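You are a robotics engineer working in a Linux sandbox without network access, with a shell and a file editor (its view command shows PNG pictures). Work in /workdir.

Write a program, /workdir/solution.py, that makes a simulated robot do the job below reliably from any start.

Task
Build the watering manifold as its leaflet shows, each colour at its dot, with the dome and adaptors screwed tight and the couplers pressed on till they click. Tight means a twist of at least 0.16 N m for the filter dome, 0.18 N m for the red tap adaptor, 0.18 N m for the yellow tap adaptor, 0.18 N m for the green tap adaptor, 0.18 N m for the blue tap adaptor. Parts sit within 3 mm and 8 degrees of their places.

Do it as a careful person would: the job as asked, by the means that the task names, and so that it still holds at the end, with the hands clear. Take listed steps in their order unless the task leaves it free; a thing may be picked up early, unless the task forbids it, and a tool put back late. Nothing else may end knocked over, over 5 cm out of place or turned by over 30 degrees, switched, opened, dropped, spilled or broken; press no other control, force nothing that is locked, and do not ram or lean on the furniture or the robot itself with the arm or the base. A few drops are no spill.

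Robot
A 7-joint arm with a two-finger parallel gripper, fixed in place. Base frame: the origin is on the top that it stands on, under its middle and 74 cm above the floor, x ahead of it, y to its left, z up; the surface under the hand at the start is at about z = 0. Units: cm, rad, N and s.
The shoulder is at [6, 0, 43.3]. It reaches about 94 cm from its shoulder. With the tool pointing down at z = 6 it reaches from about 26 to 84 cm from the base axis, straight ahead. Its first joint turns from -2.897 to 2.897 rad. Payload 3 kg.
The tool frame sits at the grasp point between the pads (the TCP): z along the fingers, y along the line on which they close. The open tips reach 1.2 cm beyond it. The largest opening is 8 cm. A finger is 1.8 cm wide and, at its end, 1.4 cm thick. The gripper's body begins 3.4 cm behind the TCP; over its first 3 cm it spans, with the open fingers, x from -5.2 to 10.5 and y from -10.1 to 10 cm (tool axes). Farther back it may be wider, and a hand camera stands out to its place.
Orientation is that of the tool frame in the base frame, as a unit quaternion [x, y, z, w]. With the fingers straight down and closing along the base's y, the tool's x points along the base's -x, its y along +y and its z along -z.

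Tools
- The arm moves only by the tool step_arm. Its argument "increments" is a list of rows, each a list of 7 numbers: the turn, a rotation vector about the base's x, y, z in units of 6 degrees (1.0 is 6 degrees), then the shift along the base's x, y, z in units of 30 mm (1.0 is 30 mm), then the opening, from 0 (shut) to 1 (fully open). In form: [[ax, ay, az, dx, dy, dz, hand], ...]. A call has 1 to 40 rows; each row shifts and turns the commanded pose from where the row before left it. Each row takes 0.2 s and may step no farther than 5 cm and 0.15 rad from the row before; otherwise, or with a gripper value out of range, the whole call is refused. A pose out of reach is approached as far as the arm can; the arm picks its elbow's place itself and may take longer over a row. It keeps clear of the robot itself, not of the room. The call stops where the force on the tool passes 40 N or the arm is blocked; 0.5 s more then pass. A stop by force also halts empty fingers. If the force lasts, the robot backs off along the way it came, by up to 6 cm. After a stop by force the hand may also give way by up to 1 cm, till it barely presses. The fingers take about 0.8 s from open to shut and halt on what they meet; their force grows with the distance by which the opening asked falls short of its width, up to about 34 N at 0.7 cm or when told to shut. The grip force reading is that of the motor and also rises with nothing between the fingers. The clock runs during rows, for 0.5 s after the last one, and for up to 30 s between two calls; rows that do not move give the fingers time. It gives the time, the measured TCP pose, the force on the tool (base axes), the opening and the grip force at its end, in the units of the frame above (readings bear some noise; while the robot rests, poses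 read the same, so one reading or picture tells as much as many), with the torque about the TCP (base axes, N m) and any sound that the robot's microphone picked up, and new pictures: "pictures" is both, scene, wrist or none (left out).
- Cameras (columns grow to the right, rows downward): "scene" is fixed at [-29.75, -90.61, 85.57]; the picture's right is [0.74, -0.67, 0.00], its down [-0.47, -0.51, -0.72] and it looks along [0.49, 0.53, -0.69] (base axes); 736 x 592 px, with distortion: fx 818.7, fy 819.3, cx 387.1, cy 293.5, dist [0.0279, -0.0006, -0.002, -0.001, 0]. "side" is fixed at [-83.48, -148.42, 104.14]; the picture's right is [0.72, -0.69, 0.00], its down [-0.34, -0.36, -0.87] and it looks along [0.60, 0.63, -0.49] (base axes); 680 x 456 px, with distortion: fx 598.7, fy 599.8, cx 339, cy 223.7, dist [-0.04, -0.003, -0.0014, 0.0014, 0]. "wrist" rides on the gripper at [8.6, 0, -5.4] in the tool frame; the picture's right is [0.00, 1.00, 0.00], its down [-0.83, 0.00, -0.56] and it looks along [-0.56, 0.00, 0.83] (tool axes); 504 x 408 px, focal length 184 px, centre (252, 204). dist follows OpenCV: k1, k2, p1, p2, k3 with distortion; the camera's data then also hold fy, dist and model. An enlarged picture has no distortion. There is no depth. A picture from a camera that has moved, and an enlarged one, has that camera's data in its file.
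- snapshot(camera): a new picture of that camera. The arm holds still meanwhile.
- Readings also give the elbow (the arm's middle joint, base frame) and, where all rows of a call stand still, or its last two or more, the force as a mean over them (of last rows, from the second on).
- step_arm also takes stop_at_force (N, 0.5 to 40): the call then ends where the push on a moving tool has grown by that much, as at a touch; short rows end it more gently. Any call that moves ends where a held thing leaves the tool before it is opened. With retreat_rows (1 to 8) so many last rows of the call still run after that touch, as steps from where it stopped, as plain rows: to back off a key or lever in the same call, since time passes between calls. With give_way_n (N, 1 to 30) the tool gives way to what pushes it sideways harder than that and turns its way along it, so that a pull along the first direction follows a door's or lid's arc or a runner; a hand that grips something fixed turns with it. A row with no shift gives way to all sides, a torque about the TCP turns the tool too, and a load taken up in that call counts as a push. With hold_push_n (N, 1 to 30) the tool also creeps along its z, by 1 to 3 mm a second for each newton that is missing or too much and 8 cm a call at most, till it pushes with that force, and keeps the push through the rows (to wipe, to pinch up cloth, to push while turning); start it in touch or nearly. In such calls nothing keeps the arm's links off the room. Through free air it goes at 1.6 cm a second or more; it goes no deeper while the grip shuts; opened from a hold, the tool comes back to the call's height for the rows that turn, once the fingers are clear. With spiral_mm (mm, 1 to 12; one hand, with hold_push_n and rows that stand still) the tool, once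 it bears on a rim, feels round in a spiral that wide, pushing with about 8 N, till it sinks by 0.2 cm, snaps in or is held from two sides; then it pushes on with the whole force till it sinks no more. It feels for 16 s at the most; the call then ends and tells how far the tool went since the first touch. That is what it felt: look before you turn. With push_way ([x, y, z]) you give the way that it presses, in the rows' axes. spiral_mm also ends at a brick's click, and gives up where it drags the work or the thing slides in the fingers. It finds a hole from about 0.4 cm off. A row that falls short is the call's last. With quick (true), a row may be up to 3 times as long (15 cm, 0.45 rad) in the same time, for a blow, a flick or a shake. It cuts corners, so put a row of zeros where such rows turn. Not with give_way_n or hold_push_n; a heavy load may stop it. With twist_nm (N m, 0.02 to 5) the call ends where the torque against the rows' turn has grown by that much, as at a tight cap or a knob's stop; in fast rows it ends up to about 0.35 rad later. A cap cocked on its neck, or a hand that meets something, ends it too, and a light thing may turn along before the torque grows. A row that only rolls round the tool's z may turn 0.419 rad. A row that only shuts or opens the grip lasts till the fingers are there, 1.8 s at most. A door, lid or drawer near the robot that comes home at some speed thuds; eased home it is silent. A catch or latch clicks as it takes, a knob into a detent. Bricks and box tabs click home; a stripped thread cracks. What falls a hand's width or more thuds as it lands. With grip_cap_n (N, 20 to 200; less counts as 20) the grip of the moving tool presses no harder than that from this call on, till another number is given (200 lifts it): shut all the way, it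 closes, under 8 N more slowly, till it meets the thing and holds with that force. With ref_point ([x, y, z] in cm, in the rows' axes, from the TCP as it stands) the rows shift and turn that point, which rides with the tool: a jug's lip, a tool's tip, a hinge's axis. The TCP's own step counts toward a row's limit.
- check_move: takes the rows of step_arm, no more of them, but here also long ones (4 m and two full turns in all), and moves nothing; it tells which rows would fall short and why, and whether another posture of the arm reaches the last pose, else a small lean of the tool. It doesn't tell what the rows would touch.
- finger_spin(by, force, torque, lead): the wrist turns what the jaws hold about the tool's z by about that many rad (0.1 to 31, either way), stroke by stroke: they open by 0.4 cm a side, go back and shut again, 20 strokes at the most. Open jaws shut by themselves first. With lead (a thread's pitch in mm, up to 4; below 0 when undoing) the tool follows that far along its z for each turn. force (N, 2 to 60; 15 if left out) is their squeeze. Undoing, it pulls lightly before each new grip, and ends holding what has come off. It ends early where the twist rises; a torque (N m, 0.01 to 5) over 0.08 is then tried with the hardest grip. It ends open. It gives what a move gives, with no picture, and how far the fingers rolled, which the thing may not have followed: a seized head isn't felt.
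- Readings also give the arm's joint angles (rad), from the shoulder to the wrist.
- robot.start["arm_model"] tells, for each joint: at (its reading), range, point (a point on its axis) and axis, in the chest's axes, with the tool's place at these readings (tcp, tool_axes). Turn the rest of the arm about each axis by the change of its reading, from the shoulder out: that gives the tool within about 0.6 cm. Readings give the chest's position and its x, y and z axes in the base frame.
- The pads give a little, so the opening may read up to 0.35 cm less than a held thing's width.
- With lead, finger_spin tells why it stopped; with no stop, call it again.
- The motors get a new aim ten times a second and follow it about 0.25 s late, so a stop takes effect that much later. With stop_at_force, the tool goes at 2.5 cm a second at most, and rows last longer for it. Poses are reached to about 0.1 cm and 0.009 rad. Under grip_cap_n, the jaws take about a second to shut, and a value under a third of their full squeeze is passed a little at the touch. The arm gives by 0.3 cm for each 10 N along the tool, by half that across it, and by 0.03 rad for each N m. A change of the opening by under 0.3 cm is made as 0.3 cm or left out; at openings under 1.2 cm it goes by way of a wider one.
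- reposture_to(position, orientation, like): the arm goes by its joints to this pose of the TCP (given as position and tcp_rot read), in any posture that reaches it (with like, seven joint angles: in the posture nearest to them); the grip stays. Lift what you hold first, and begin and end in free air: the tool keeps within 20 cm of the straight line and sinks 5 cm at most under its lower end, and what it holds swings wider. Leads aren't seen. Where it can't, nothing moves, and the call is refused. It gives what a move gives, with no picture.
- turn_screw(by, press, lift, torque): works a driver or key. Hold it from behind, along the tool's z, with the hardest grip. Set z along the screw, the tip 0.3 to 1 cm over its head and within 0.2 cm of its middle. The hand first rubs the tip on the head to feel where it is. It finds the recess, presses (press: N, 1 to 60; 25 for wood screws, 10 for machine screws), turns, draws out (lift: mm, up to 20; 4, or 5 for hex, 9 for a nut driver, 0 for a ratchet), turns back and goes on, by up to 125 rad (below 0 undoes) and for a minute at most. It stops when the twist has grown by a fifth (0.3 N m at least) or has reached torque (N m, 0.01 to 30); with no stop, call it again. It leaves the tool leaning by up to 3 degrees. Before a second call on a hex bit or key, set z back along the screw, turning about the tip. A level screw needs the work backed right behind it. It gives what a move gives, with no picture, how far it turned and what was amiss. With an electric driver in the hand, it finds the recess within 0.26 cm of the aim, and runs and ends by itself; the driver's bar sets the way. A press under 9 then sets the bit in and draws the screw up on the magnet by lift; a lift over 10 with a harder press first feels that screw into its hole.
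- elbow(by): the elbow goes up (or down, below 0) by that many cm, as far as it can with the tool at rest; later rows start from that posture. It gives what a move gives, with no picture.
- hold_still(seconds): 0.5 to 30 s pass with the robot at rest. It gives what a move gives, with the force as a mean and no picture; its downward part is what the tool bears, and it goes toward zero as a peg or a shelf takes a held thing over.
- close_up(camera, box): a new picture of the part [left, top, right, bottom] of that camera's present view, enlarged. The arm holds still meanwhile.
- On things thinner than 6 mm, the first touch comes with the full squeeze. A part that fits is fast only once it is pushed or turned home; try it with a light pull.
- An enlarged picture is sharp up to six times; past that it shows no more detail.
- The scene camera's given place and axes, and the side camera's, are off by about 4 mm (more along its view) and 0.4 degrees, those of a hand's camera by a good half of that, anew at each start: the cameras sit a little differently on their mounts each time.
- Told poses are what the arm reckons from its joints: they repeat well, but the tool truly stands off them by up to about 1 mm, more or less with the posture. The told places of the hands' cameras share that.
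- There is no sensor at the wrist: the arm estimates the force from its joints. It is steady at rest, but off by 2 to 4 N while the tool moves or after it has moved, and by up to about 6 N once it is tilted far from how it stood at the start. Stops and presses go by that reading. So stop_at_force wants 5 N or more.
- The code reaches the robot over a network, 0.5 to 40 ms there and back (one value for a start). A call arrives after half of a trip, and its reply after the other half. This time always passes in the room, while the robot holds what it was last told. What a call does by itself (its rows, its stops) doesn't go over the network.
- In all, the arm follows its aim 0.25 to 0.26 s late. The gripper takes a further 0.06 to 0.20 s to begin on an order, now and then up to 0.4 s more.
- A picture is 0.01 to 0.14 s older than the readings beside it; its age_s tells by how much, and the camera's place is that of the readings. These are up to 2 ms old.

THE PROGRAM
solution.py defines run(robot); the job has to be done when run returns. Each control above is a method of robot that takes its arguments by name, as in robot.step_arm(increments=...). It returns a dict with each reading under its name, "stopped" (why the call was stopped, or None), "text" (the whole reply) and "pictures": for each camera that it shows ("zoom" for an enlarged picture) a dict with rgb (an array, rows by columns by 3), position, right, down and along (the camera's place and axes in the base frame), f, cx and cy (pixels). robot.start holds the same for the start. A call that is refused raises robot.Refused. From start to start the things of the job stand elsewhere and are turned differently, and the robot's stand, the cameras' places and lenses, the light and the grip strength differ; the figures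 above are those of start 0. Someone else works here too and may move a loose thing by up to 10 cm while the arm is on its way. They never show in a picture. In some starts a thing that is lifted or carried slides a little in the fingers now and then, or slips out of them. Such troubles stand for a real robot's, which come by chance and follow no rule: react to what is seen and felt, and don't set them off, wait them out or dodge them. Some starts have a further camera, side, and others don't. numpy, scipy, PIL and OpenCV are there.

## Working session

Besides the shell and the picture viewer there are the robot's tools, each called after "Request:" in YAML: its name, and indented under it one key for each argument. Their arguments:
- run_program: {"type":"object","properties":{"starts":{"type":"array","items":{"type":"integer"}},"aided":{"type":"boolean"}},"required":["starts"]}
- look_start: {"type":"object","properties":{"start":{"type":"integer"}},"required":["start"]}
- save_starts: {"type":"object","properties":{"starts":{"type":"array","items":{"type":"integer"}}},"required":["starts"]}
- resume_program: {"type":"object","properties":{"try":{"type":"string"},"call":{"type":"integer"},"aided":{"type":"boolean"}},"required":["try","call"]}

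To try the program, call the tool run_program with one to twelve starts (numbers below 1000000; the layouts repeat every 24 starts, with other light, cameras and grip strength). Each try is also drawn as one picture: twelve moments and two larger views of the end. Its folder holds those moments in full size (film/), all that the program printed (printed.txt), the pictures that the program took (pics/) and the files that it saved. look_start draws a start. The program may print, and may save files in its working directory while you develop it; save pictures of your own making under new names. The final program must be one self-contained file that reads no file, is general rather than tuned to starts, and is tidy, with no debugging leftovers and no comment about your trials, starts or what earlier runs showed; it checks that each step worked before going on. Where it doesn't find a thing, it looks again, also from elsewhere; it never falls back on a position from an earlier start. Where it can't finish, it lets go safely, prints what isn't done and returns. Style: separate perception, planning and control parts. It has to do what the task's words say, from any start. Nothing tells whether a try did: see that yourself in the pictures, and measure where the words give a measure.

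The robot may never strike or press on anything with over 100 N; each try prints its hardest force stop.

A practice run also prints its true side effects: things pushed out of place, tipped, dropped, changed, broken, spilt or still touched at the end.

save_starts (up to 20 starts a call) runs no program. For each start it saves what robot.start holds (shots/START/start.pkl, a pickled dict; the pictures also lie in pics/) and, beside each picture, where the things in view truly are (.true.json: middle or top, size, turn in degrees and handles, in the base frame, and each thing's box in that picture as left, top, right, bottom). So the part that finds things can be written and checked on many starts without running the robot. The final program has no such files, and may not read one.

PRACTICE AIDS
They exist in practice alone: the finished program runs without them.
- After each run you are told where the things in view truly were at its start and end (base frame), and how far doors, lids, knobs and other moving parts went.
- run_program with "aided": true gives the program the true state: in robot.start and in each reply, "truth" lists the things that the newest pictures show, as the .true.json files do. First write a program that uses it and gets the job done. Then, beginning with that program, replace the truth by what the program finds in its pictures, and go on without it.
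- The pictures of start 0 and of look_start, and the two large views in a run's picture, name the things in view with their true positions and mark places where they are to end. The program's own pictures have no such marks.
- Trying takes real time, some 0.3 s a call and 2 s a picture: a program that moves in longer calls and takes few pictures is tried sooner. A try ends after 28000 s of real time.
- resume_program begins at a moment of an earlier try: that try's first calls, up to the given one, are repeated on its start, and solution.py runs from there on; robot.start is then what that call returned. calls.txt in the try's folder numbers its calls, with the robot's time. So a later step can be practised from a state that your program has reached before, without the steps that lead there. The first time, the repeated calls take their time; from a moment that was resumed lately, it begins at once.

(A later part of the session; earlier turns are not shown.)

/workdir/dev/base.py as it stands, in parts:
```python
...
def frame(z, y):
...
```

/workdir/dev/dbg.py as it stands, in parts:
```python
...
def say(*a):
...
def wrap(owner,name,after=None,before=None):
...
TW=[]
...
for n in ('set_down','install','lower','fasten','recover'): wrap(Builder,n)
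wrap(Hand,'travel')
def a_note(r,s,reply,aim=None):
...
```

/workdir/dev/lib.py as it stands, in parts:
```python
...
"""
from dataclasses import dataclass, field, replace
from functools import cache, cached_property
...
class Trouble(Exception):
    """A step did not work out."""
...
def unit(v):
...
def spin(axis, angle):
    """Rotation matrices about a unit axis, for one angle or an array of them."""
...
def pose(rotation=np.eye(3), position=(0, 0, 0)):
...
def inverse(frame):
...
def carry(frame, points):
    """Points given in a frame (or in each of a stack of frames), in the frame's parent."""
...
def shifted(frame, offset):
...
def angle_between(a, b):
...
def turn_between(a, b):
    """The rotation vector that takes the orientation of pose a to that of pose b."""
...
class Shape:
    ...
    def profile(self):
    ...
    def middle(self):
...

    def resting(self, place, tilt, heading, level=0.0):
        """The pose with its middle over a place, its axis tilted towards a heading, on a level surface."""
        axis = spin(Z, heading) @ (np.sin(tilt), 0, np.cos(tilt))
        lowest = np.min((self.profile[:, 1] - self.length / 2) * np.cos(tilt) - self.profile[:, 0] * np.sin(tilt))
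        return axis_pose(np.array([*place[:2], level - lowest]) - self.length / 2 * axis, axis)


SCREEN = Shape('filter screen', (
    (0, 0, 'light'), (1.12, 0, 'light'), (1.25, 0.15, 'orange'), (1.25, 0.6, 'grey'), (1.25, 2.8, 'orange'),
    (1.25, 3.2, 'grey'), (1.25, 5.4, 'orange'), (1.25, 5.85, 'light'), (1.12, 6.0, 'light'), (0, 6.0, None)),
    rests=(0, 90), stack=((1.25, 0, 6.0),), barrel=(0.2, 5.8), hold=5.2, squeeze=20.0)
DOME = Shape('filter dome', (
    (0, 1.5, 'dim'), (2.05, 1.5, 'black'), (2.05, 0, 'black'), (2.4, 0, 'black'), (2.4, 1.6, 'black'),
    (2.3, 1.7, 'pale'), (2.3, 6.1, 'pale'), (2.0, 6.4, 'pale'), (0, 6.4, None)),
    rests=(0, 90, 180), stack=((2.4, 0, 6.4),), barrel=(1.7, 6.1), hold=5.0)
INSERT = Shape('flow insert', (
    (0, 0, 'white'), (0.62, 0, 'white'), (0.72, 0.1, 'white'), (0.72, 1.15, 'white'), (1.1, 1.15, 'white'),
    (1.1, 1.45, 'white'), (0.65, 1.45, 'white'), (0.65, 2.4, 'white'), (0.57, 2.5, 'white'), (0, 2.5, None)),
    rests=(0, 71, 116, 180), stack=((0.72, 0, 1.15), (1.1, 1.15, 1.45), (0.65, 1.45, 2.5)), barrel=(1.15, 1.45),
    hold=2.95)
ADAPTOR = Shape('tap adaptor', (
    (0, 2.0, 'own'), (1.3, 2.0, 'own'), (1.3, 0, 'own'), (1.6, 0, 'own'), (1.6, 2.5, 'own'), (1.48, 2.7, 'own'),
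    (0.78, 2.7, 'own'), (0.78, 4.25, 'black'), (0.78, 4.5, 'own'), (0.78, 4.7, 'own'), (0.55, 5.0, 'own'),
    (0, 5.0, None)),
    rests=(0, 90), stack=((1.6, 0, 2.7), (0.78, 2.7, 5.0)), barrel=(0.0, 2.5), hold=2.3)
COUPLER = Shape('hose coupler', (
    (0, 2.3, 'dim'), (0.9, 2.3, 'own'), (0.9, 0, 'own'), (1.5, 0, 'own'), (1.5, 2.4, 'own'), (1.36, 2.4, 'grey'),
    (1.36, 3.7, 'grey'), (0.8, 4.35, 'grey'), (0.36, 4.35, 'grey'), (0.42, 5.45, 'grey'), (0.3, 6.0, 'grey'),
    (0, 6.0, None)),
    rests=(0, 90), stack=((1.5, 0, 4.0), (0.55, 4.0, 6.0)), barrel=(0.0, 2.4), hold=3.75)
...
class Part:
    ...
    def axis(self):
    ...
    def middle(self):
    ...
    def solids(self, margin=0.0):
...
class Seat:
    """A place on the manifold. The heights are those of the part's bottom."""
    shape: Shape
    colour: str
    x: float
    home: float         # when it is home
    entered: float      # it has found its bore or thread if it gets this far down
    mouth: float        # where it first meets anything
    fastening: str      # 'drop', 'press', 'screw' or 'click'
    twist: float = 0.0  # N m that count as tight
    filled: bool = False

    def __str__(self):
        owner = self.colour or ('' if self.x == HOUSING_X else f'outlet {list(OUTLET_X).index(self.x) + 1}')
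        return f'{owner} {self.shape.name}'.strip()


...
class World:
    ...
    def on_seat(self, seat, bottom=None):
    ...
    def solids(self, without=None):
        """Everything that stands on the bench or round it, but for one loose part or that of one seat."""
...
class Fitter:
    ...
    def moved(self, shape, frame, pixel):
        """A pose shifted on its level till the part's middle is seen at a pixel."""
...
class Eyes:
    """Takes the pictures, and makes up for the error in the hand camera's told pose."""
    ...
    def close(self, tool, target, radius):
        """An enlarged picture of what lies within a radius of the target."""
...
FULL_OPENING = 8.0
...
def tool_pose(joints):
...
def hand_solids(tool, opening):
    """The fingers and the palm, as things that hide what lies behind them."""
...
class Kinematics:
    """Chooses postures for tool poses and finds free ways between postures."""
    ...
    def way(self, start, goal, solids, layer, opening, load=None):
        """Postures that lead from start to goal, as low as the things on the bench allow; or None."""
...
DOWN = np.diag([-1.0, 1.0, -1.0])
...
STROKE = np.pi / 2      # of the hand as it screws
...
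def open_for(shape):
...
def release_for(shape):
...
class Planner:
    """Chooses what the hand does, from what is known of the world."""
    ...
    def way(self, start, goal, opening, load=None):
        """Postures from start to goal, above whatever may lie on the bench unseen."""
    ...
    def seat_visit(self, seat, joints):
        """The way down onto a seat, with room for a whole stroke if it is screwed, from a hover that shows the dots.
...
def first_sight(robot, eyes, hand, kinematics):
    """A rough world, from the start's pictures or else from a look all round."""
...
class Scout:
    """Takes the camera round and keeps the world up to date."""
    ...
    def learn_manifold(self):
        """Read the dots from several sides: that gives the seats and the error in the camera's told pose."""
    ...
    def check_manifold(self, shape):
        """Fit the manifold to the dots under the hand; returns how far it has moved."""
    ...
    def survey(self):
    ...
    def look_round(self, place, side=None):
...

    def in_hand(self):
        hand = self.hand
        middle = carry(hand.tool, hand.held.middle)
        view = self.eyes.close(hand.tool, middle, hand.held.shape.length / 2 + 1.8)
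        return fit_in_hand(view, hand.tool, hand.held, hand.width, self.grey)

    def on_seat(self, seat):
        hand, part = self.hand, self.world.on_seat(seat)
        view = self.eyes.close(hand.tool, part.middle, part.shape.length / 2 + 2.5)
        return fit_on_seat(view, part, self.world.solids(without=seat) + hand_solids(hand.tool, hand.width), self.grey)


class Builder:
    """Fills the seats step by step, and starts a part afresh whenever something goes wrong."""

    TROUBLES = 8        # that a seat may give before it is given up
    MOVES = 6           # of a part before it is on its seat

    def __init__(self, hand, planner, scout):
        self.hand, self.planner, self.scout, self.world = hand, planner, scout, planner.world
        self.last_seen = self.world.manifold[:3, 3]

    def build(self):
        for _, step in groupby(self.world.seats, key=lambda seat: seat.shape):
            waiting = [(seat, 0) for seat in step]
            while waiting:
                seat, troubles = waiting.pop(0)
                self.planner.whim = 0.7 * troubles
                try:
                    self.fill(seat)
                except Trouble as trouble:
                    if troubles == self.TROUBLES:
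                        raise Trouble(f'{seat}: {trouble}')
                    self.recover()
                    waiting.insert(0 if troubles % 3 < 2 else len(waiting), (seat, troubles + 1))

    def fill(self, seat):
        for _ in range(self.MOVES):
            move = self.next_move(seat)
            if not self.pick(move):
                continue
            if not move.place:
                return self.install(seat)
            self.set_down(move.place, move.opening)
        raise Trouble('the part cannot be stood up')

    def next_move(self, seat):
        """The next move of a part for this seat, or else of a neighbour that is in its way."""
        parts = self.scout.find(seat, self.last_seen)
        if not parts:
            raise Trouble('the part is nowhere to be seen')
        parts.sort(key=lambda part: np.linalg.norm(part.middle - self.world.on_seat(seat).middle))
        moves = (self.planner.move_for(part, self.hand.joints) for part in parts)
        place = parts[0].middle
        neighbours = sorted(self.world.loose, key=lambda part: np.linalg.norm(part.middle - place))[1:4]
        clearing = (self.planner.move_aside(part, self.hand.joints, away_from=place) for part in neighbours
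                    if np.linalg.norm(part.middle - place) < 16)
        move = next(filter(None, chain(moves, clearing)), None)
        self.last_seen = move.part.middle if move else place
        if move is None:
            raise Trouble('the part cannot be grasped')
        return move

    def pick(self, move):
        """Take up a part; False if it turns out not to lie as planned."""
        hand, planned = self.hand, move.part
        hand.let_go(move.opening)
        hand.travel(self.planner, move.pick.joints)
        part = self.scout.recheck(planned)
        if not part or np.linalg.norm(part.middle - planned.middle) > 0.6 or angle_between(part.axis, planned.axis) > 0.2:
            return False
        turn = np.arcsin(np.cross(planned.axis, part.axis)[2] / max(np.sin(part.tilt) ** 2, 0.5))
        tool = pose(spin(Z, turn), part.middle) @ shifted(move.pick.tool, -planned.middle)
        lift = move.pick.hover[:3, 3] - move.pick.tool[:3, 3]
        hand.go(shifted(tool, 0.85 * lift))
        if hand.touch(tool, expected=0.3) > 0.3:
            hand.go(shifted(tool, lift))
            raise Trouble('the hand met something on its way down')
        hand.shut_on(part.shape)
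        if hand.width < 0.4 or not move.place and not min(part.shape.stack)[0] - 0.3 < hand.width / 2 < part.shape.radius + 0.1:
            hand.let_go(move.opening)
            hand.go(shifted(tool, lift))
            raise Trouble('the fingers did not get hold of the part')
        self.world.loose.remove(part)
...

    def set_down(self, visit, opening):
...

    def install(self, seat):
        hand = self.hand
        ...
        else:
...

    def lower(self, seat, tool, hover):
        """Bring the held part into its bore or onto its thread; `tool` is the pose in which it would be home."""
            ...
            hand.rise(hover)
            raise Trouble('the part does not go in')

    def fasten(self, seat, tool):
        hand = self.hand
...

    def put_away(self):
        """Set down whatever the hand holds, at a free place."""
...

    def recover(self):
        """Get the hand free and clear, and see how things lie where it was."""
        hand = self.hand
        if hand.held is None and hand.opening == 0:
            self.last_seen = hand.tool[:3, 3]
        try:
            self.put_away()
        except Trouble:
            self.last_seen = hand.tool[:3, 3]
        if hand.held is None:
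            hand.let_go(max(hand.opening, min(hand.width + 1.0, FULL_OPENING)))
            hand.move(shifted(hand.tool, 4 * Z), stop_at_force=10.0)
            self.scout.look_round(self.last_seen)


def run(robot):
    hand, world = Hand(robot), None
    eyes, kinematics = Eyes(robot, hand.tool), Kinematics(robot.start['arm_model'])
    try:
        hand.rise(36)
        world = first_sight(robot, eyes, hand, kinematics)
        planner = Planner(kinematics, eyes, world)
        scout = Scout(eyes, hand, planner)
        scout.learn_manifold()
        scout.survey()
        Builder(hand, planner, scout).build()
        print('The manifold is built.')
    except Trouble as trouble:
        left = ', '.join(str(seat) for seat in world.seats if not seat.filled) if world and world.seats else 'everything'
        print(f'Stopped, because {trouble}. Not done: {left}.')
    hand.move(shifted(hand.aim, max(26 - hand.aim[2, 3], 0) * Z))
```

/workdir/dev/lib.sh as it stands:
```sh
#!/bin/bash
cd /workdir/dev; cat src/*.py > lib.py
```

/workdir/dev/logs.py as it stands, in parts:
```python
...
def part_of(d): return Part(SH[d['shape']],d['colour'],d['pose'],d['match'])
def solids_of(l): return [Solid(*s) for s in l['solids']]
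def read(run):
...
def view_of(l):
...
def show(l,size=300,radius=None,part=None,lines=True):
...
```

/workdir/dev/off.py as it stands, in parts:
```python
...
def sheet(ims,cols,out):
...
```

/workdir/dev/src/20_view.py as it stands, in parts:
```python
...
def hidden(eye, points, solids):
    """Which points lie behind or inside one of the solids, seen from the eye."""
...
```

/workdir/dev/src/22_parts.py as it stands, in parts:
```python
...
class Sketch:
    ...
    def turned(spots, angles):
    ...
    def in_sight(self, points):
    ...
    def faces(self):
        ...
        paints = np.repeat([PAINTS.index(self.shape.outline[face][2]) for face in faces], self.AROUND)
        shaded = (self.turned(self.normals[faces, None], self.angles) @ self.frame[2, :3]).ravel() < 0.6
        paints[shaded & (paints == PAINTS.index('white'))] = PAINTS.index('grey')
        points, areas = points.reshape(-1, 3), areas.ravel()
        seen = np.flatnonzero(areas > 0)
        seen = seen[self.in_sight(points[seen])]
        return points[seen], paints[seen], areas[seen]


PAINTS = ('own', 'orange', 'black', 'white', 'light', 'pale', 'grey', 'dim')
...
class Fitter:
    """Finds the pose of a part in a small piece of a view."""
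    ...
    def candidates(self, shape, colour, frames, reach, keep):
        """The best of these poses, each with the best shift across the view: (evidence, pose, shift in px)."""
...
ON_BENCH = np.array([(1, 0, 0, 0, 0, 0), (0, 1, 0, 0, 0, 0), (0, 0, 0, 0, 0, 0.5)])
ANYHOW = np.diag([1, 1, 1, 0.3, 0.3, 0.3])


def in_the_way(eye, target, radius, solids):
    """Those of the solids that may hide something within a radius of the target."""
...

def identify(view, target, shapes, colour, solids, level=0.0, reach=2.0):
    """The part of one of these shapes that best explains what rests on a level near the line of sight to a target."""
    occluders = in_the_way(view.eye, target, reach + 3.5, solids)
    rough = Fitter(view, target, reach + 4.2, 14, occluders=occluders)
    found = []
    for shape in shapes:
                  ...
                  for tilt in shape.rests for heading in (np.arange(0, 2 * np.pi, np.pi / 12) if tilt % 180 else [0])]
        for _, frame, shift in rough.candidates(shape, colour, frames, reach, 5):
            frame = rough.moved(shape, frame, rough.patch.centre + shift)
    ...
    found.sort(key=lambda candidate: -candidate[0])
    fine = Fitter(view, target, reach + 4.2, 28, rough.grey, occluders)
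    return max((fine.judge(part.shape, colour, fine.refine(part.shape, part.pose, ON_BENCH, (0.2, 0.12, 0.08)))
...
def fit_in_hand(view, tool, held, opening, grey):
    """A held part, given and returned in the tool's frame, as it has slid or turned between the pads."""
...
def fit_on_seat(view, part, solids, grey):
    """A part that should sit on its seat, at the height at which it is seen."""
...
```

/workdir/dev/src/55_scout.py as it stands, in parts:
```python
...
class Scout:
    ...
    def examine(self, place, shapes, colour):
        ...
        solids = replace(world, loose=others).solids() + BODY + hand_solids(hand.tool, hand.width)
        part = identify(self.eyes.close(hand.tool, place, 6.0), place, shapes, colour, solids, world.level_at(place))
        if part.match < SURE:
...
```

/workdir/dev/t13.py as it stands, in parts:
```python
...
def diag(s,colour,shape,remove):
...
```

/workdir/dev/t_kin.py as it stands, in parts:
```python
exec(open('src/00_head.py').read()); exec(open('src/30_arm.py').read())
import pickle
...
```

```bash
cd /workdir/dev; cat > sub.py <<'E'
def sub(f,a,b,n=1):
    f='/workdir/dev/'+f
    s=open(f).read(); assert s.count(a)>=1,(f,a); open(f,'w').write(s.replace(a,b) if n==0 else s.replace(a,b,n))
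E
python3 - <<'E'
from sub import sub
sub('src/22_parts.py',"""        shaded = (self.turned(self.normals[faces, None], self.angles) @ self.frame[2, :3]).ravel() < 0.6
        paints[shaded & (paints == PAINTS.index('white'))] = PAINTS.index('grey')
        points, areas = points.reshape(-1, 3), areas.ravel()
        seen = np.flatnonzero(areas > 0)
        seen = seen[self.in_sight(points[seen])]
        return points[seen], paints[seen], areas[seen]
""","""        upward = (self.turned(self.normals[faces, None], self.angles) @ self.frame[2, :3]).ravel()
        points, areas = points.reshape(-1, 3), areas.ravel()
        white = np.flatnonzero(paints == PAINTS.index('white'))
        paints[white[self.in_shade(points[white]) | (upward[white] < 0.6)]] = PAINTS.index('grey')
        seen = np.flatnonzero(areas > 0)
        seen = seen[self.in_sight(points[seen])]
        return points[seen], paints[seen], areas[seen]

    def in_shade(self, points):
        points = carry(self.frame, points)
        return hidden(points + 6 * Z, points, self.occluders if len(points) else ())
""")
sub('src/22_parts.py','''def identify(view, target, shapes, colour, solids, level=0.0, reach=2.0):
    """The part of one of these shapes that best explains what rests on a level near the line of sight to a target."""
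    occluders = in_the_way(view.eye, target, reach + 3.5, solids)
    rough = Fitter(view, target, reach + 4.2, 14, occluders=occluders)
''','''def identify(view, target, shapes, colour, solids, level=0.0):
    """The part of one of these shapes that best explains what rests on a level near the line of sight to a target."""
    occluders = in_the_way(view.eye, target, 6.0, solids)
    rough = Fitter(view, target, 7.0, 14, occluders=occluders)
''')
sub('src/22_parts.py',"rough.candidates(shape, colour, frames, reach, 5)","rough.candidates(shape, colour, frames, 1.2 + 0.3 * shape.length, 5)")
sub('src/22_parts.py',"fine = Fitter(view, target, reach + 4.2, 28,","fine = Fitter(view, target, 7.0, 28,")
sub('src/22_parts.py',"ANYHOW = np.diag([1, 1, 1, 0.3, 0.3, 0.3])\n","")
sub('src/55_scout.py',"self.eyes.close(hand.tool, place, 6.0)","self.eyes.close(hand.tool, place, 6.5)")
E
cat > evh.py <<'E'
# re-run in-hand and on-seat fits on logged views
from logs import *
import sys
def near(l,p,m):
    T=[t for t in l['truth'] if p.shape.name in t['name'] and (p.colour or '') in t['name']]
    return min(T,key=lambda t:np.linalg.norm(t['centre']-m),default=None)
def one(job):
    run,n,l=job
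    if l['tag']=='hand':
        h=part_of(l['held']); r=fit_in_hand(view_of(l),l['tool'],h,l['opening'],l['grey']); t=near(l,r,carry(l['tool'],r.middle))
        e=r.middle-carry(inverse(l['tool']),t['centre']) if t else np.full(3,np.nan); a=np.degrees(np.arctan2(r.axis[0],-r.axis[2]))
        return l['tag'],r.shape.name,r.match,e,f"{run} #{n} hand {r.shape.name} m{r.match:.2f} moved {r.middle-h.middle} err {e} pitch {a:.1f} true tilt {t and t['tilt']}",abs(abs(a)-(t['tilt'] if t else 0))
    p=part_of(l['nominal']); r=fit_on_seat(view_of(l),p,solids_of(l),l['grey']); t=near(l,r,r.middle)
    e=r.middle-t['centre'] if t else np.full(3,np.nan)
    return l['tag'],r.shape.name,r.match,e,f"{run} #{n} seat {r.shape.name} m{r.match:.2f} off {r.middle-p.middle} err {e}",0
if __name__=='__main__':
    from multiprocessing import Pool
    only=sys.argv[1]; jobs=[]
    for pat in sys.argv[2:]:
        for f in sorted(glob.glob(f'/workdir/runs/{pat}*/log.pkl')):
            jobs+=[(f.split('/')[3],n,l) for n,l in enumerate(read(f)) if l['tag'] in('hand','seat') and (only=='all' or only==l['tag'] or only in l['part']['shape'])]
    with Pool(2) as P: R=P.map(one,jobs,2)
    for k in sorted({r[:2] for r in R}):
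        S=[r for r in R if r[:2]==k]; e=np.array([r[3] for r in S]); print(*k,len(S),'match',np.percentile([r[2] for r in S],[0,10,50]),'err',np.nanmean(e,0),'sd',np.nanstd(e,0))
    for r in R:
        if r[2]<0.42 or not np.abs(r[3]).max()<0.25 or r[5]>3: print(r[4])
E
./lib.sh; export OMP_NUM_THREADS=1 OPENBLAS_NUM_THREADS=1; python3 ev.py all 020;  time python3 evh.py all 020
```

```text
adaptor 12 [0.53 0.59 0.77 0.82 0.87]
coupler 24 [0.4  0.43 0.56 0.65 0.78]
dome 3 [0.62 0.64 0.7  0.78 0.81]
insert 13 [0.55 0.57 0.6  0.63 0.71]
screen 3 [0.48 0.5  0.57 0.67 0.69]
wrong 020_start0 #21 green hose coupler tilt 90: got hose coupler t90 m0.14 err 5.32 d49
good 020_start0 #74 yellow hose coupler tilt 0: got hose coupler t0 m0.42 err 0.14 d28
good 020_start0 #76 yellow hose coupler tilt 0: got hose coupler t0 m0.40 err 0.14 d29
false 6 mean time 2.65
hand filter dome 1 match [0.72 0.72 0.72] err [ 0.03  0.03 -0.04] sd [0. 0. 0.]
hand filter screen 1 match [0.76 0.76 0.76] err [ 0.09  0.06 -0.02] sd [0. 0. 0.]
hand flow insert 4 match [0.35 0.36 0.4 ] err [-0.5  -0.02  0.4 ] sd [0.35 0.04 0.39]
hand hose coupler 5 match [0.79 0.8  0.81] err [ 0.06  0.04 -0.05] sd [0.01 0.06 0.02]
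hand tap adaptor 4 match [0.79 0.8  0.84] err [ 0.01  0.09 -0.  ] sd [0.03 0.06 0.02]
seat filter dome 1 match [0.69 0.69 0.69] err [-0.06 -0.05  0.01] sd [0. 0. 0.]
seat filter screen 1 match [0.53 0.53 0.53] err [-0.04  0.01  0.04] sd [0. 0. 0.]
seat flow insert 4 match [0.77 0.77 0.78] err [-0.05 -0.02  0.16] sd [0.02 0.05 0.07]
seat hose coupler 4 match [0.6  0.61 0.64] err [-0.03  0.01  0.06] sd [0.02 0.03 0.04]
seat tap adaptor 4 match [0.79 0.79 0.81] err [-0.07  0.01  0.01] sd [0.02 0.03 0.06]
020_start0 #37 hand flow insert m0.40 moved [ 0.02 -0.01  0.11] err [-0.2  -0.01  0.15] pitch -0.8 true tilt 1
020_start0 #40 hand flow insert m0.35 moved [-0.56 -0.07  1.04] err [-0.71 -0.01  1.06] pitch 20.7 true tilt 0
020_start0 #46 hand flow insert m0.52 moved [-0.92 -0.03  0.3 ] err [-0.97 -0.07  0.28] pitch 30.1 true tilt 0
020_start0 #49 hand flow insert m0.39 moved [-0.03  0.03  0.13] err [-0.13  0.03  0.11] pitch -0.6 true tilt 0
real	0m3.590s
user	0m6.165s
sys	0m0.312s
```

```bash
cd /workdir/dev; python3 - <<'E'
from logs import *
L=read('020')
N=[37,40,46,49]
rows=[]
def tp(l):
    h=part_of(l['held']); m=carry(l['tool'],h.middle)
    t=min([t for t in l['truth'] if 'insert' in t['name']],key=lambda t:np.linalg.norm(t['centre']-m))
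    return replace(h,pose=shifted(l['tool']@h.pose,t['centre']-m))
rows=[show(L[n],380,radius=2.0,lines=False,part=tp(L[n])) for n in N]+[show(L[n],380,radius=2.0,part=tp(L[n])) for n in N]
for n in (38,41,47,50): rows.append(show(L[n],380,radius=2.0))
sheet(rows,4,'m1.png')
E
```

```text
(no output)
```

View /workdir/dev/m1.png

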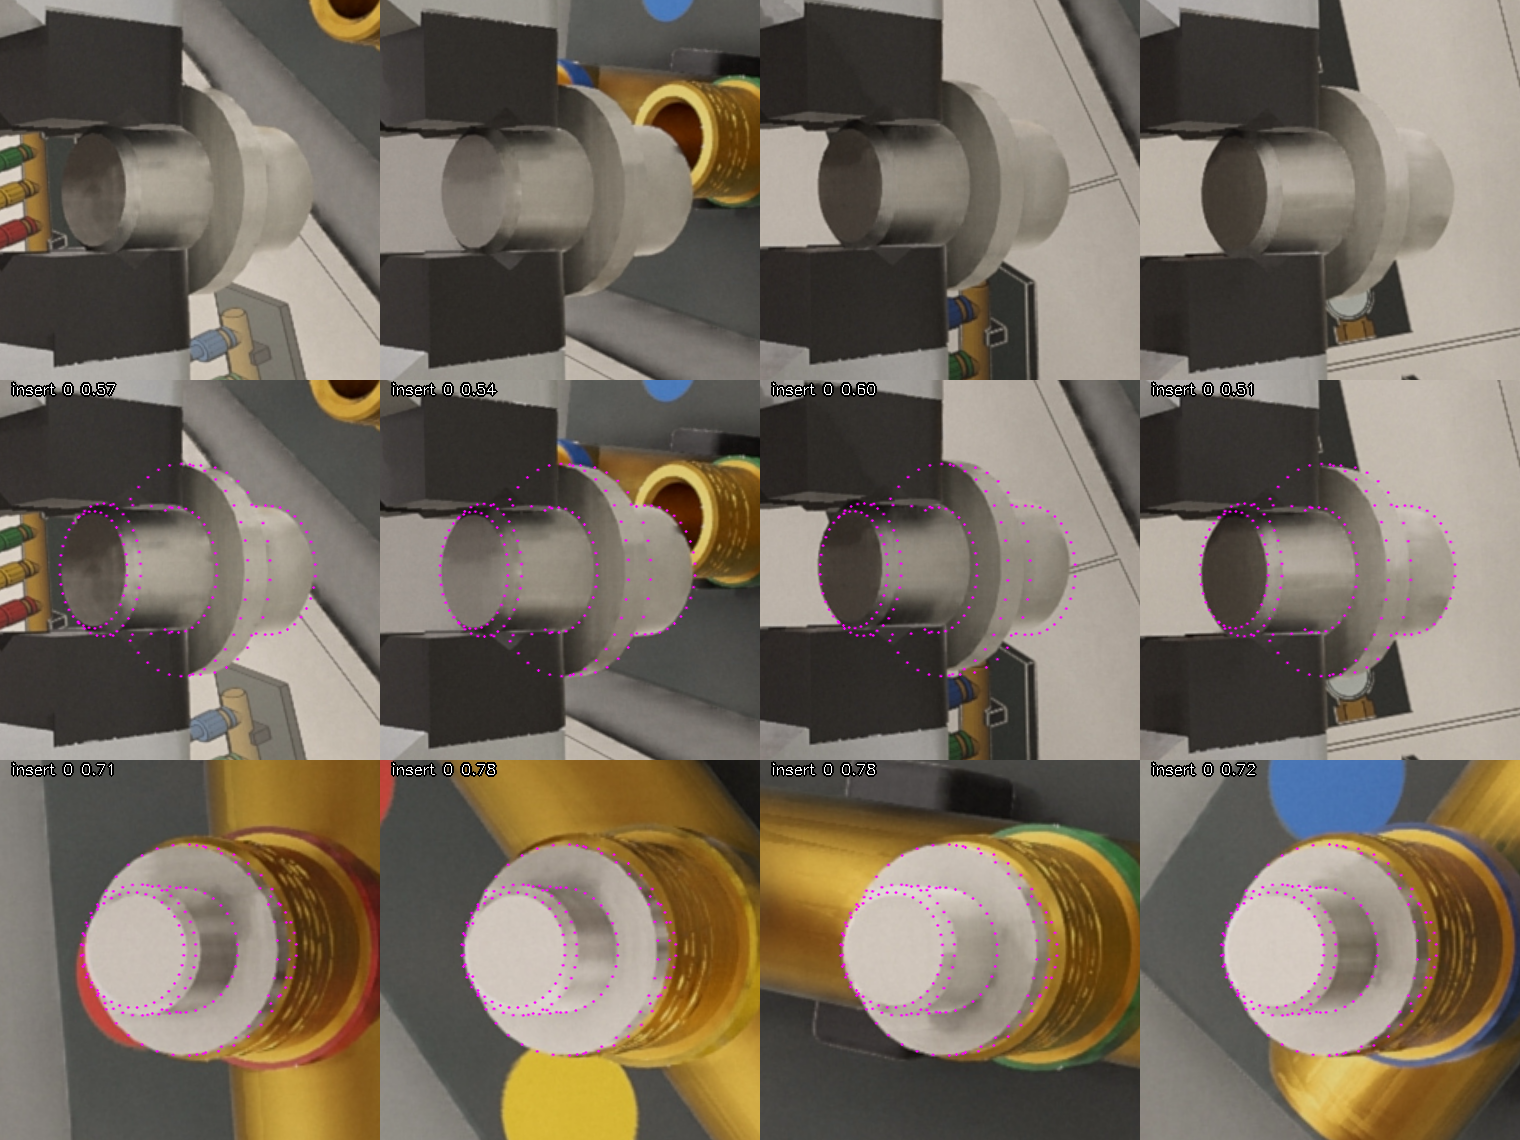

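```bash
cd /workdir/dev; cat > src/50_driver.py <<'E'
# ======================================================================================
# Control
# ======================================================================================

ROW_TIME = 0.2
ROW_SHIFT = 3.0
ROW_TURN = np.radians(6)
STILL = np.zeros(6)


def line_rows(start, goal, speed):
    """Rows that lead straight from one pose to another."""
    shift, turn = goal[:3, 3] - start[:3, 3], turn_between(start, goal)
    count = min(int(max(np.linalg.norm(shift) / (speed * ROW_TIME), np.linalg.norm(turn) / 0.1)) + 1, 40)
    return [np.r_[turn / ROW_TURN, shift / ROW_SHIFT] / count] * count


def roll_rows(tool, angle):
    """Rows that only roll the tool round its own z."""
    count = int(abs(angle) / 0.27) + 1
    return [np.r_[tool[:3, 2] * angle / ROW_TURN, 0, 0, 0] / count] * count


class Driver:
    """Moves the arm and the fingers, and keeps the newest readings."""

    def __init__(self, robot):
        self.robot = robot
        self.sounds = ''
        self.note(robot.start)
        self.opening = self.width

    def note(self, reply, aim=None):
        """Take in a reply; `aim` is the commanded pose, from which the next rows count."""
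        self.reply = reply
        self.sounds += str(reply.get('heard') or '')
        self.tool = pose(Rotation.from_quat(reply['tcp_rot']).as_matrix(), reply['position'])
        self.joints = np.array(reply['joint angles'], float)
        self.force = np.array(reply.get('mean force', reply['force']), float)
        self.twist = float(reply['wrist_torque'][2])
        self.width = float(reply['width'])
        self.aim = aim if aim is not None and not reply['stopped'] else self.tool
        return reply['stopped']

    def step(self, rows, aim, openings=None, **options):
        """Run rows, at the present opening or at one for each; returns why they were stopped, or None."""
        openings = openings or [self.opening] * len(rows)
        self.opening = openings[-1]
        increments = np.column_stack([rows, np.clip(np.array(openings) / FULL_OPENING, 0, 1)])
        try:
            return self.note(self.robot.step_arm(increments=increments.tolist(), **options), aim)
        except self.robot.Refused as refusal:
            raise Trouble(f'a move was refused: {refusal}') from None

    def rest(self, rows=1):
        self.step([STILL] * rows, self.aim)

    def set_opening(self, opening, **options):
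        self.step([STILL], self.aim, [opening], **options)

    def move(self, goal, speed=10.0, **options):
        shift = goal[:3, 3] - self.aim[:3, 3]
        stopped = self.step(line_rows(self.aim, goal, speed), goal, **options)
        if stopped and "on the row's line" in self.reply['text']:
            self.aim = shifted(goal, unit(shift) * ((self.tool[:3, 3] - goal[:3, 3]) @ unit(shift)))
        return stopped

    def roll(self, angle, **options):
        return self.step(roll_rows(self.aim, angle), self.aim @ pose(spin(Z, angle)), **options)

    def follow(self, way, longest_leg=1.6):
        """Go through postures, in legs short enough to stay close to the checked way."""
        for goal in way:
            legs = int(np.abs(goal - self.joints).max() / longest_leg) + 1
            for joints in np.linspace(self.joints, goal, legs + 1)[1:]:
                self.go_by_joints(joints)

    def go_by_joints(self, joints):
        tool = tool_pose(joints)
        try:
            stopped = self.note(self.robot.reposture_to(
                position=tool[:3, 3].tolist(), like=joints.tolist(),
                orientation=Rotation.from_matrix(tool[:3, :3]).as_quat().tolist()), tool)
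        except self.robot.Refused:
            leg = np.abs(joints - self.joints).max()
            if leg > 0.2:
                return self.follow([joints], 0.6 * leg)
            stopped = self.move(tool)
        if stopped:
            raise Trouble(f'the arm was stopped on its way: {stopped}')


E
cat > src/51_hand.py <<'E'
class Hand(Driver):
    """What the robot does by feel."""

    TOUCH = 6.0         # N
    GIVE = 0.03         # cm a newton along the tool; half of that across it
    PITCH = 0.2         # of the threads
    STROKES_HOME = 12   # that it takes to run a part down its thread

    def __init__(self, robot):
        super().__init__(robot)
        self.held = None    # the part in the fingers, in the tool's frame

    def travel(self, planner, joints):
        load = self.held and carry(self.held.pose, self.held.shape.hull)
        try:
            self.follow(planner.way(self.joints, joints, round(self.width, 1), load), 0.5 if self.held else 1.6)
            self.rest()
        finally:
            self.check_hold()

    def go(self, goal, speed=10.0):
        """A straight move on which nothing should be met."""
        stopped = self.move(goal, speed)
        self.check_hold()
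        if stopped:
            raise Trouble(f'the hand was stopped: {stopped}')

    def rise(self, height):
        self.go(shifted(self.aim, max(height - self.aim[2, 3], 0) * Z))

    def check_hold(self):
        if self.held and self.width < 0.4:
            self.held = None
            raise Trouble('the part slipped out of the fingers')

    def touch(self, goal, expected=0.0):
        """Move gently till something is met, within `expected` of the goal if all is well. Returns the way left."""
        left = np.inf
        while self.move(goal, 2.5, stop_at_force=self.TOUCH):
            self.check_hold()
            before, left = left, np.linalg.norm(goal[:3, 3] - self.tool[:3, 3])
            if left < expected or before - left < 0.25:
                return left
        self.check_hold()
        return 0.0

    def shut_on(self, shape):
        self.set_opening(0.0, grip_cap_n=shape.squeeze)

    def let_go(self, opening):
        self.held = None
        self.set_opening(opening)

    def regrip(self, tool, shape):
        """Open, move and roll to a pose nearby, and take hold of the part there."""
        self.held = None
        angle = turn_between(self.aim, tool) @ tool[:3, 2]
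        rows = [STILL] + line_rows(self.aim, tool @ pose(spin(Z, -angle)), 4.0) + roll_rows(tool, angle) + [STILL] * 2
        stopped = self.step(rows, tool, [release_for(shape)] * (len(rows) - 1) + [0.0], grip_cap_n=shape.squeeze)
        if stopped or not shape.fits_grip(self.width):
            raise Trouble('the fingers do not find the part on its seat')

    def feel_for_bore(self):
        self.step([STILL] * 3, None, hold_push_n=8.0, spiral_mm=4.0)
        self.check_hold()

    def press(self, until):
        """Push down in steps, yielding sideways, till `until` holds or the push is as hard as the arm allows."""
        self.rest(2)
        idle, push, start = self.force, 0.0, self.aim
        while not until(push) and push < 33 and start[2, 3] - self.aim[2, 3] < 3:
            sideways = (self.force - idle) * (1, 1, 0) * self.GIVE / 3
            if self.move(shifted(self.aim, sideways - min(0.2, (36 - push) * self.GIVE) * Z)):
                break
            push = self.force[2] - idle[2]
        self.move(self.tool)

    def shove(self):
        """A push that ends at the arm's own force limit."""
        self.move(shifted(self.aim, -2.5 * Z), 2.0)
        self.move(self.tool)

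    def resists_pull(self):
        self.rest(2)
        start, idle = self.aim, self.force
        self.move(shifted(start, 14 * self.GIVE * Z))
        self.rest(2)
        pull = idle[2] - self.force[2]
        self.move(start)
        return pull > 7

    def screw(self, home, seat):
        """Run a part down its thread and on till the fingers slip on it; whether the twist then shows it tight.

        `home` is the tool's pose at the start of a stroke once the part is home."""
        idle, twists = [], []
        for count in range(self.STROKES_HOME + 10):
            left = max(self.STROKES_HOME - count - 1, 0) * STROKE * self.PITCH / (2 * np.pi)
            self.regrip(shifted(home, left * Z), seat.shape)
            if count < self.STROKES_HOME:
                self.roll(STROKE, twist_nm=0.5)
                idle.append(self.twist)
                continue
            for _ in range(6):
                self.roll(STROKE / 6)
                twists.append(self.twist - np.median(idle))
                if len(twists) >= 5 and np.mean(twists[-5:]) > 0.9 * seat.twist and max(twists[-5:]) > 1.4 * seat.twist:
                    return True
        return False


E
python3 - <<'E'
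from sub import sub
sub('src/10_kit.py',"barrel=(1.7, 6.1), hold=5.0)","barrel=(1.7, 6.1), hold=5.0, squeeze=20.0)")
sub('src/10_kit.py','''    def resting(self, place''','''    def fits_grip(self, width):
        """Whether the fingers stand as far apart as they do on the part, held from above."""
        pads = min(self.hold - 0.6, self.length - 0.3)
        return abs(width / 2 - self.profile[self.profile[:, 1] >= pads, 0].max()) < 0.2

    def resting(self, place''')
sub('src/10_kit.py',"""    filled: bool = False
""","""    filled: bool = False    # its part is on it
    done: bool = False      # and is home and fast
""")
s=open('src/58_job.py').read()
a=s.index("    def build(self):"); b=s.index("    def next_move(self")
s=s[:a]+'''    def build(self):
        for _, step in groupby(self.world.seats, key=lambda seat: seat.shape):
            waiting = [(seat, 0) for seat in step if not seat.done]
            while waiting:
                seat, troubles = waiting.pop(0)
                self.planner.whim = 0.7 * troubles
                try:
                    self.fill(seat)
                except Trouble as trouble:
                    if troubles == self.TROUBLES:
                        raise Trouble(f'{seat}: {trouble}') from None
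                    self.recover()
                    waiting.insert(0 if troubles % 3 < 2 else len(waiting), (seat, troubles + 1))

    def fill(self, seat):
        hand = self.hand
        if not seat.filled:
            self.fetch(seat)
        visit = self.approach(seat)
        home = pose(visit.tool[:3, :3] @ DOWN, self.world.on_seat(seat).pose[:3, 3])
        grip = home @ pose(DOWN, seat.shape.hold * Z)
        hand.sounds = ''
        if seat.filled:
            self.reach_for(seat, grip, visit.hover[2, 3])
        else:
            hand.held = self.scout.in_hand()
            self.lower(seat, home @ inverse(hand.held.pose), visit.hover[2, 3])
        fast = self.fasten(seat, grip)
        hand.let_go(release_for(seat.shape))
        hand.rise(visit.hover[2, 3] + 1)
        if self.scout.height_over_seat(seat) > 0.35 or not fast:
            raise Trouble('the part is not home')
        seat.done = True

    def fetch(self, seat):
        """Get a part for this seat into the fingers, upright and held from above."""
        for _ in range(self.MOVES):
            move = self.next_move(seat)
            if self.pick(move):
                if not move.place:
                    return
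                self.set_down(move.place, move.opening)
        raise Trouble('the part cannot be stood up')

'''+s[b:]
s=s.replace("if hand.width < 0.4 or not move.place and not min(part.shape.stack)[0] - 0.3 < hand.width / 2 < part.shape.radius + 0.1:","if hand.width < 0.4 or not (move.place or part.shape.fits_grip(hand.width)):")
a=s.index("    def install(self, seat):"); b=s.index("    def lower(self")
s=s[:a]+'''    def approach(self, seat):
        """Go over a seat, and follow the manifold if it has been moved."""
        for _ in range(4):
            visit = self.planner.seat_visit(seat, self.hand.joints)
            self.hand.travel(self.planner, visit.joints)
            if self.scout.check_manifold(seat.shape) < 1.0:
                return visit
        raise Trouble('the dots cannot be made out')

    def reach_for(self, seat, grip, hover):
        """Take hold again of a part that is on its seat."""
        hand = self.hand
        hand.let_go(open_for(seat.shape))
        tool = shifted(grip, max(self.scout.height_over_seat(seat), 0) * Z)
        hand.go(shifted(tool, (hover - tool[2, 3]) * Z))
        if hand.touch(tool, expected=0.3) > 0.3:
            raise Trouble('the hand met something on its way down')
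        hand.regrip(tool, seat.shape)

'''+s[b:]
s=s.replace("""            raise Trouble('the part does not go in')
""","""            raise Trouble('the part does not go in')
        seat.filled, hand.held = True, None
""")
a=s.index("    def fasten(self"); b=s.index("    def put_away(self")
s=s[:a]+'''    def fasten(self, seat, grip):
        """Screw or press home the part on a seat; whether that was felt to work."""
        hand = self.hand
        if seat.fastening == 'screw':
            return hand.screw(grip, seat)
        if seat.fastening == 'press':
            hand.press(until=lambda push: push > 30)
            if hand.tool[2, 3] > grip[2, 3] - 0.1:
                hand.shove()
            return hand.tool[2, 3] < grip[2, 3] + 0.1
        if seat.fastening == 'click':
            hand.press(until=lambda push: 'snap' in hand.sounds)
            if 'snap' not in hand.sounds:
                hand.shove()
            return 'snap' in hand.sounds or hand.resists_pull()
        return True

'''+s[b:]
a=s.index("    def recover(self")
s=s[:a]+'''    def recover(self):
        """Get the hand free and clear, and see how things lie where it was."""
        hand = self.hand
        if hand.held is None and hand.opening == 0:
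            self.last_seen = hand.tool[:3, 3]
        with suppress(Trouble):
            self.free_hand()
            self.scout.look_round(self.last_seen)

    def free_hand(self):
        hand = self.hand
        for _ in range(4):
            try:
                self.put_away()
            except Trouble:
                self.last_seen = hand.tool[:3, 3]
            self.planner.whim += 1.0 * bool(hand.held)
        if hand.held:
            self.last_seen = hand.tool[:3, 3]
            hand.touch(shifted(hand.aim, -hand.aim[2, 3] * Z))
        hand.let_go(max(hand.opening, min(hand.width + 1.0, FULL_OPENING)))
        hand.move(shifted(hand.tool, 4 * Z), stop_at_force=10.0)


def run(robot):
    hand, builder = Hand(robot), None
    eyes, kinematics = Eyes(robot, hand.tool), Kinematics(robot.start['arm_model'])
    try:
        hand.rise(36)
        planner = Planner(kinematics, eyes, first_sight(robot, eyes, hand, kinematics))
        scout = Scout(eyes, hand, planner)
        scout.learn_manifold()
        scout.survey()
        builder = Builder(hand, planner, scout)
        builder.build()
        print('The manifold is built.')
    except Trouble as trouble:
        left = ', '.join(str(seat) for seat in builder.world.seats if not seat.done) if builder else 'everything'
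        print(f'Stopped, because {trouble}. Not done: {left}.')
        if builder:
            with suppress(Trouble):
                builder.free_hand()
    with suppress(Trouble):
        hand.rise(26)
'''
open('src/58_job.py','w').write(s)
sub('src/00_head.py',"from dataclasses","from contextlib import suppress\nfrom dataclasses")
s=open('src/55_scout.py').read()
a=s.index("    def in_hand(self")
s=s[:a]+'''    def in_hand(self):
        """The held part, in the tool's frame, as it is seen to sit between the pads."""
        hand, held = self.hand, self.hand.held
        view = self.eyes.close(hand.tool, carry(hand.tool, held.middle), held.shape.length / 2 + 1.8)
        seen = fit_in_hand(view, hand.tool, held, hand.width, self.grey)
        if seen.match < 0.6:
            return held
        turned = angle_between(seen.axis, held.axis) > 0.04
        return replace(held, pose=shifted(seen.pose if turned else shifted(held.pose, seen.middle - held.middle),
                                          -seen.middle[1] * Y))

    def height_over_seat(self, seat):
        """How far above its home the part on a seat is seen to be."""
        hand, part = self.hand, self.world.on_seat(seat)
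        view = self.eyes.close(hand.tool, part.middle, part.shape.length / 2 + 2.5)
        seen = fit_on_seat(view, part, self.world.solids(without=seat) + hand_solids(hand.tool, hand.width), self.grey)
        if seen.match < 0.25:
            seat.filled = False
            raise Trouble('the part is not on its seat')
        return seen.middle[2] - part.middle[2]


'''
open('src/55_scout.py','w').write(s)
s=open('dbg.py').read()
a=s.index("TW=[]"); b=s.index("wrap(Hand,'travel')")
s=s[:a]+'''TW=[]
wrap(Driver,'roll',lambda r,s,*a,**k: TW.append(s.twist))
def a_screw(r,s,home,seat): say('  screwed',r,'free',np.array(TW[:12]),'then',np.array(TW[12:]),'force',s.force); TW.clear()
wrap(Hand,'screw',a_screw)
wrap(Hand,'resists_pull',lambda r,s: say('  PULL',r))
for n in ('set_down','approach','lower','fasten','recover','free_hand','put_away','reach_for','fetch'): wrap(Builder,n)
'''+s[b:]
open('dbg.py','w').write(s)
E
./lib.sh; python3 -c "
from lib import *
for s,w in ((SCREEN,2.45),(DOME,4.73),(INSERT,1.2),(INSERT,1.16),(ADAPTOR,3.06),(ADAPTOR,3.14),(COUPLER,2.58)):
    pads=min(s.hold-0.6,s.length-0.3); print(s.name,w/2,s.profile[s.profile[:,1]>=pads,0].max(),s.fits_grip(w))
"; grep -n "is_at\|reply\['stopped'\]" src/*.py dbg.py | cut -c1-120
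```

```text
filter screen 1.225 1.25 True
filter dome 2.365 2.3 True
flow insert 0.6 0.65 True
flow insert 0.58 0.65 True
tap adaptor 1.53 1.6 True
tap adaptor 1.57 1.6 True
hose coupler 1.29 1.36 True
src/50_driver.py:42:        self.aim = aim if aim is not None and not reply['stopped'] else self.tool
src/50_driver.py:43:        return reply['stopped']
dbg.py:53:wrap(Hand,'feel_for_bore',lambda r,s: say('  SPIRAL',s.tool[:3,3],s.reply['stopped'],s.reply['text'][-300:].re
```

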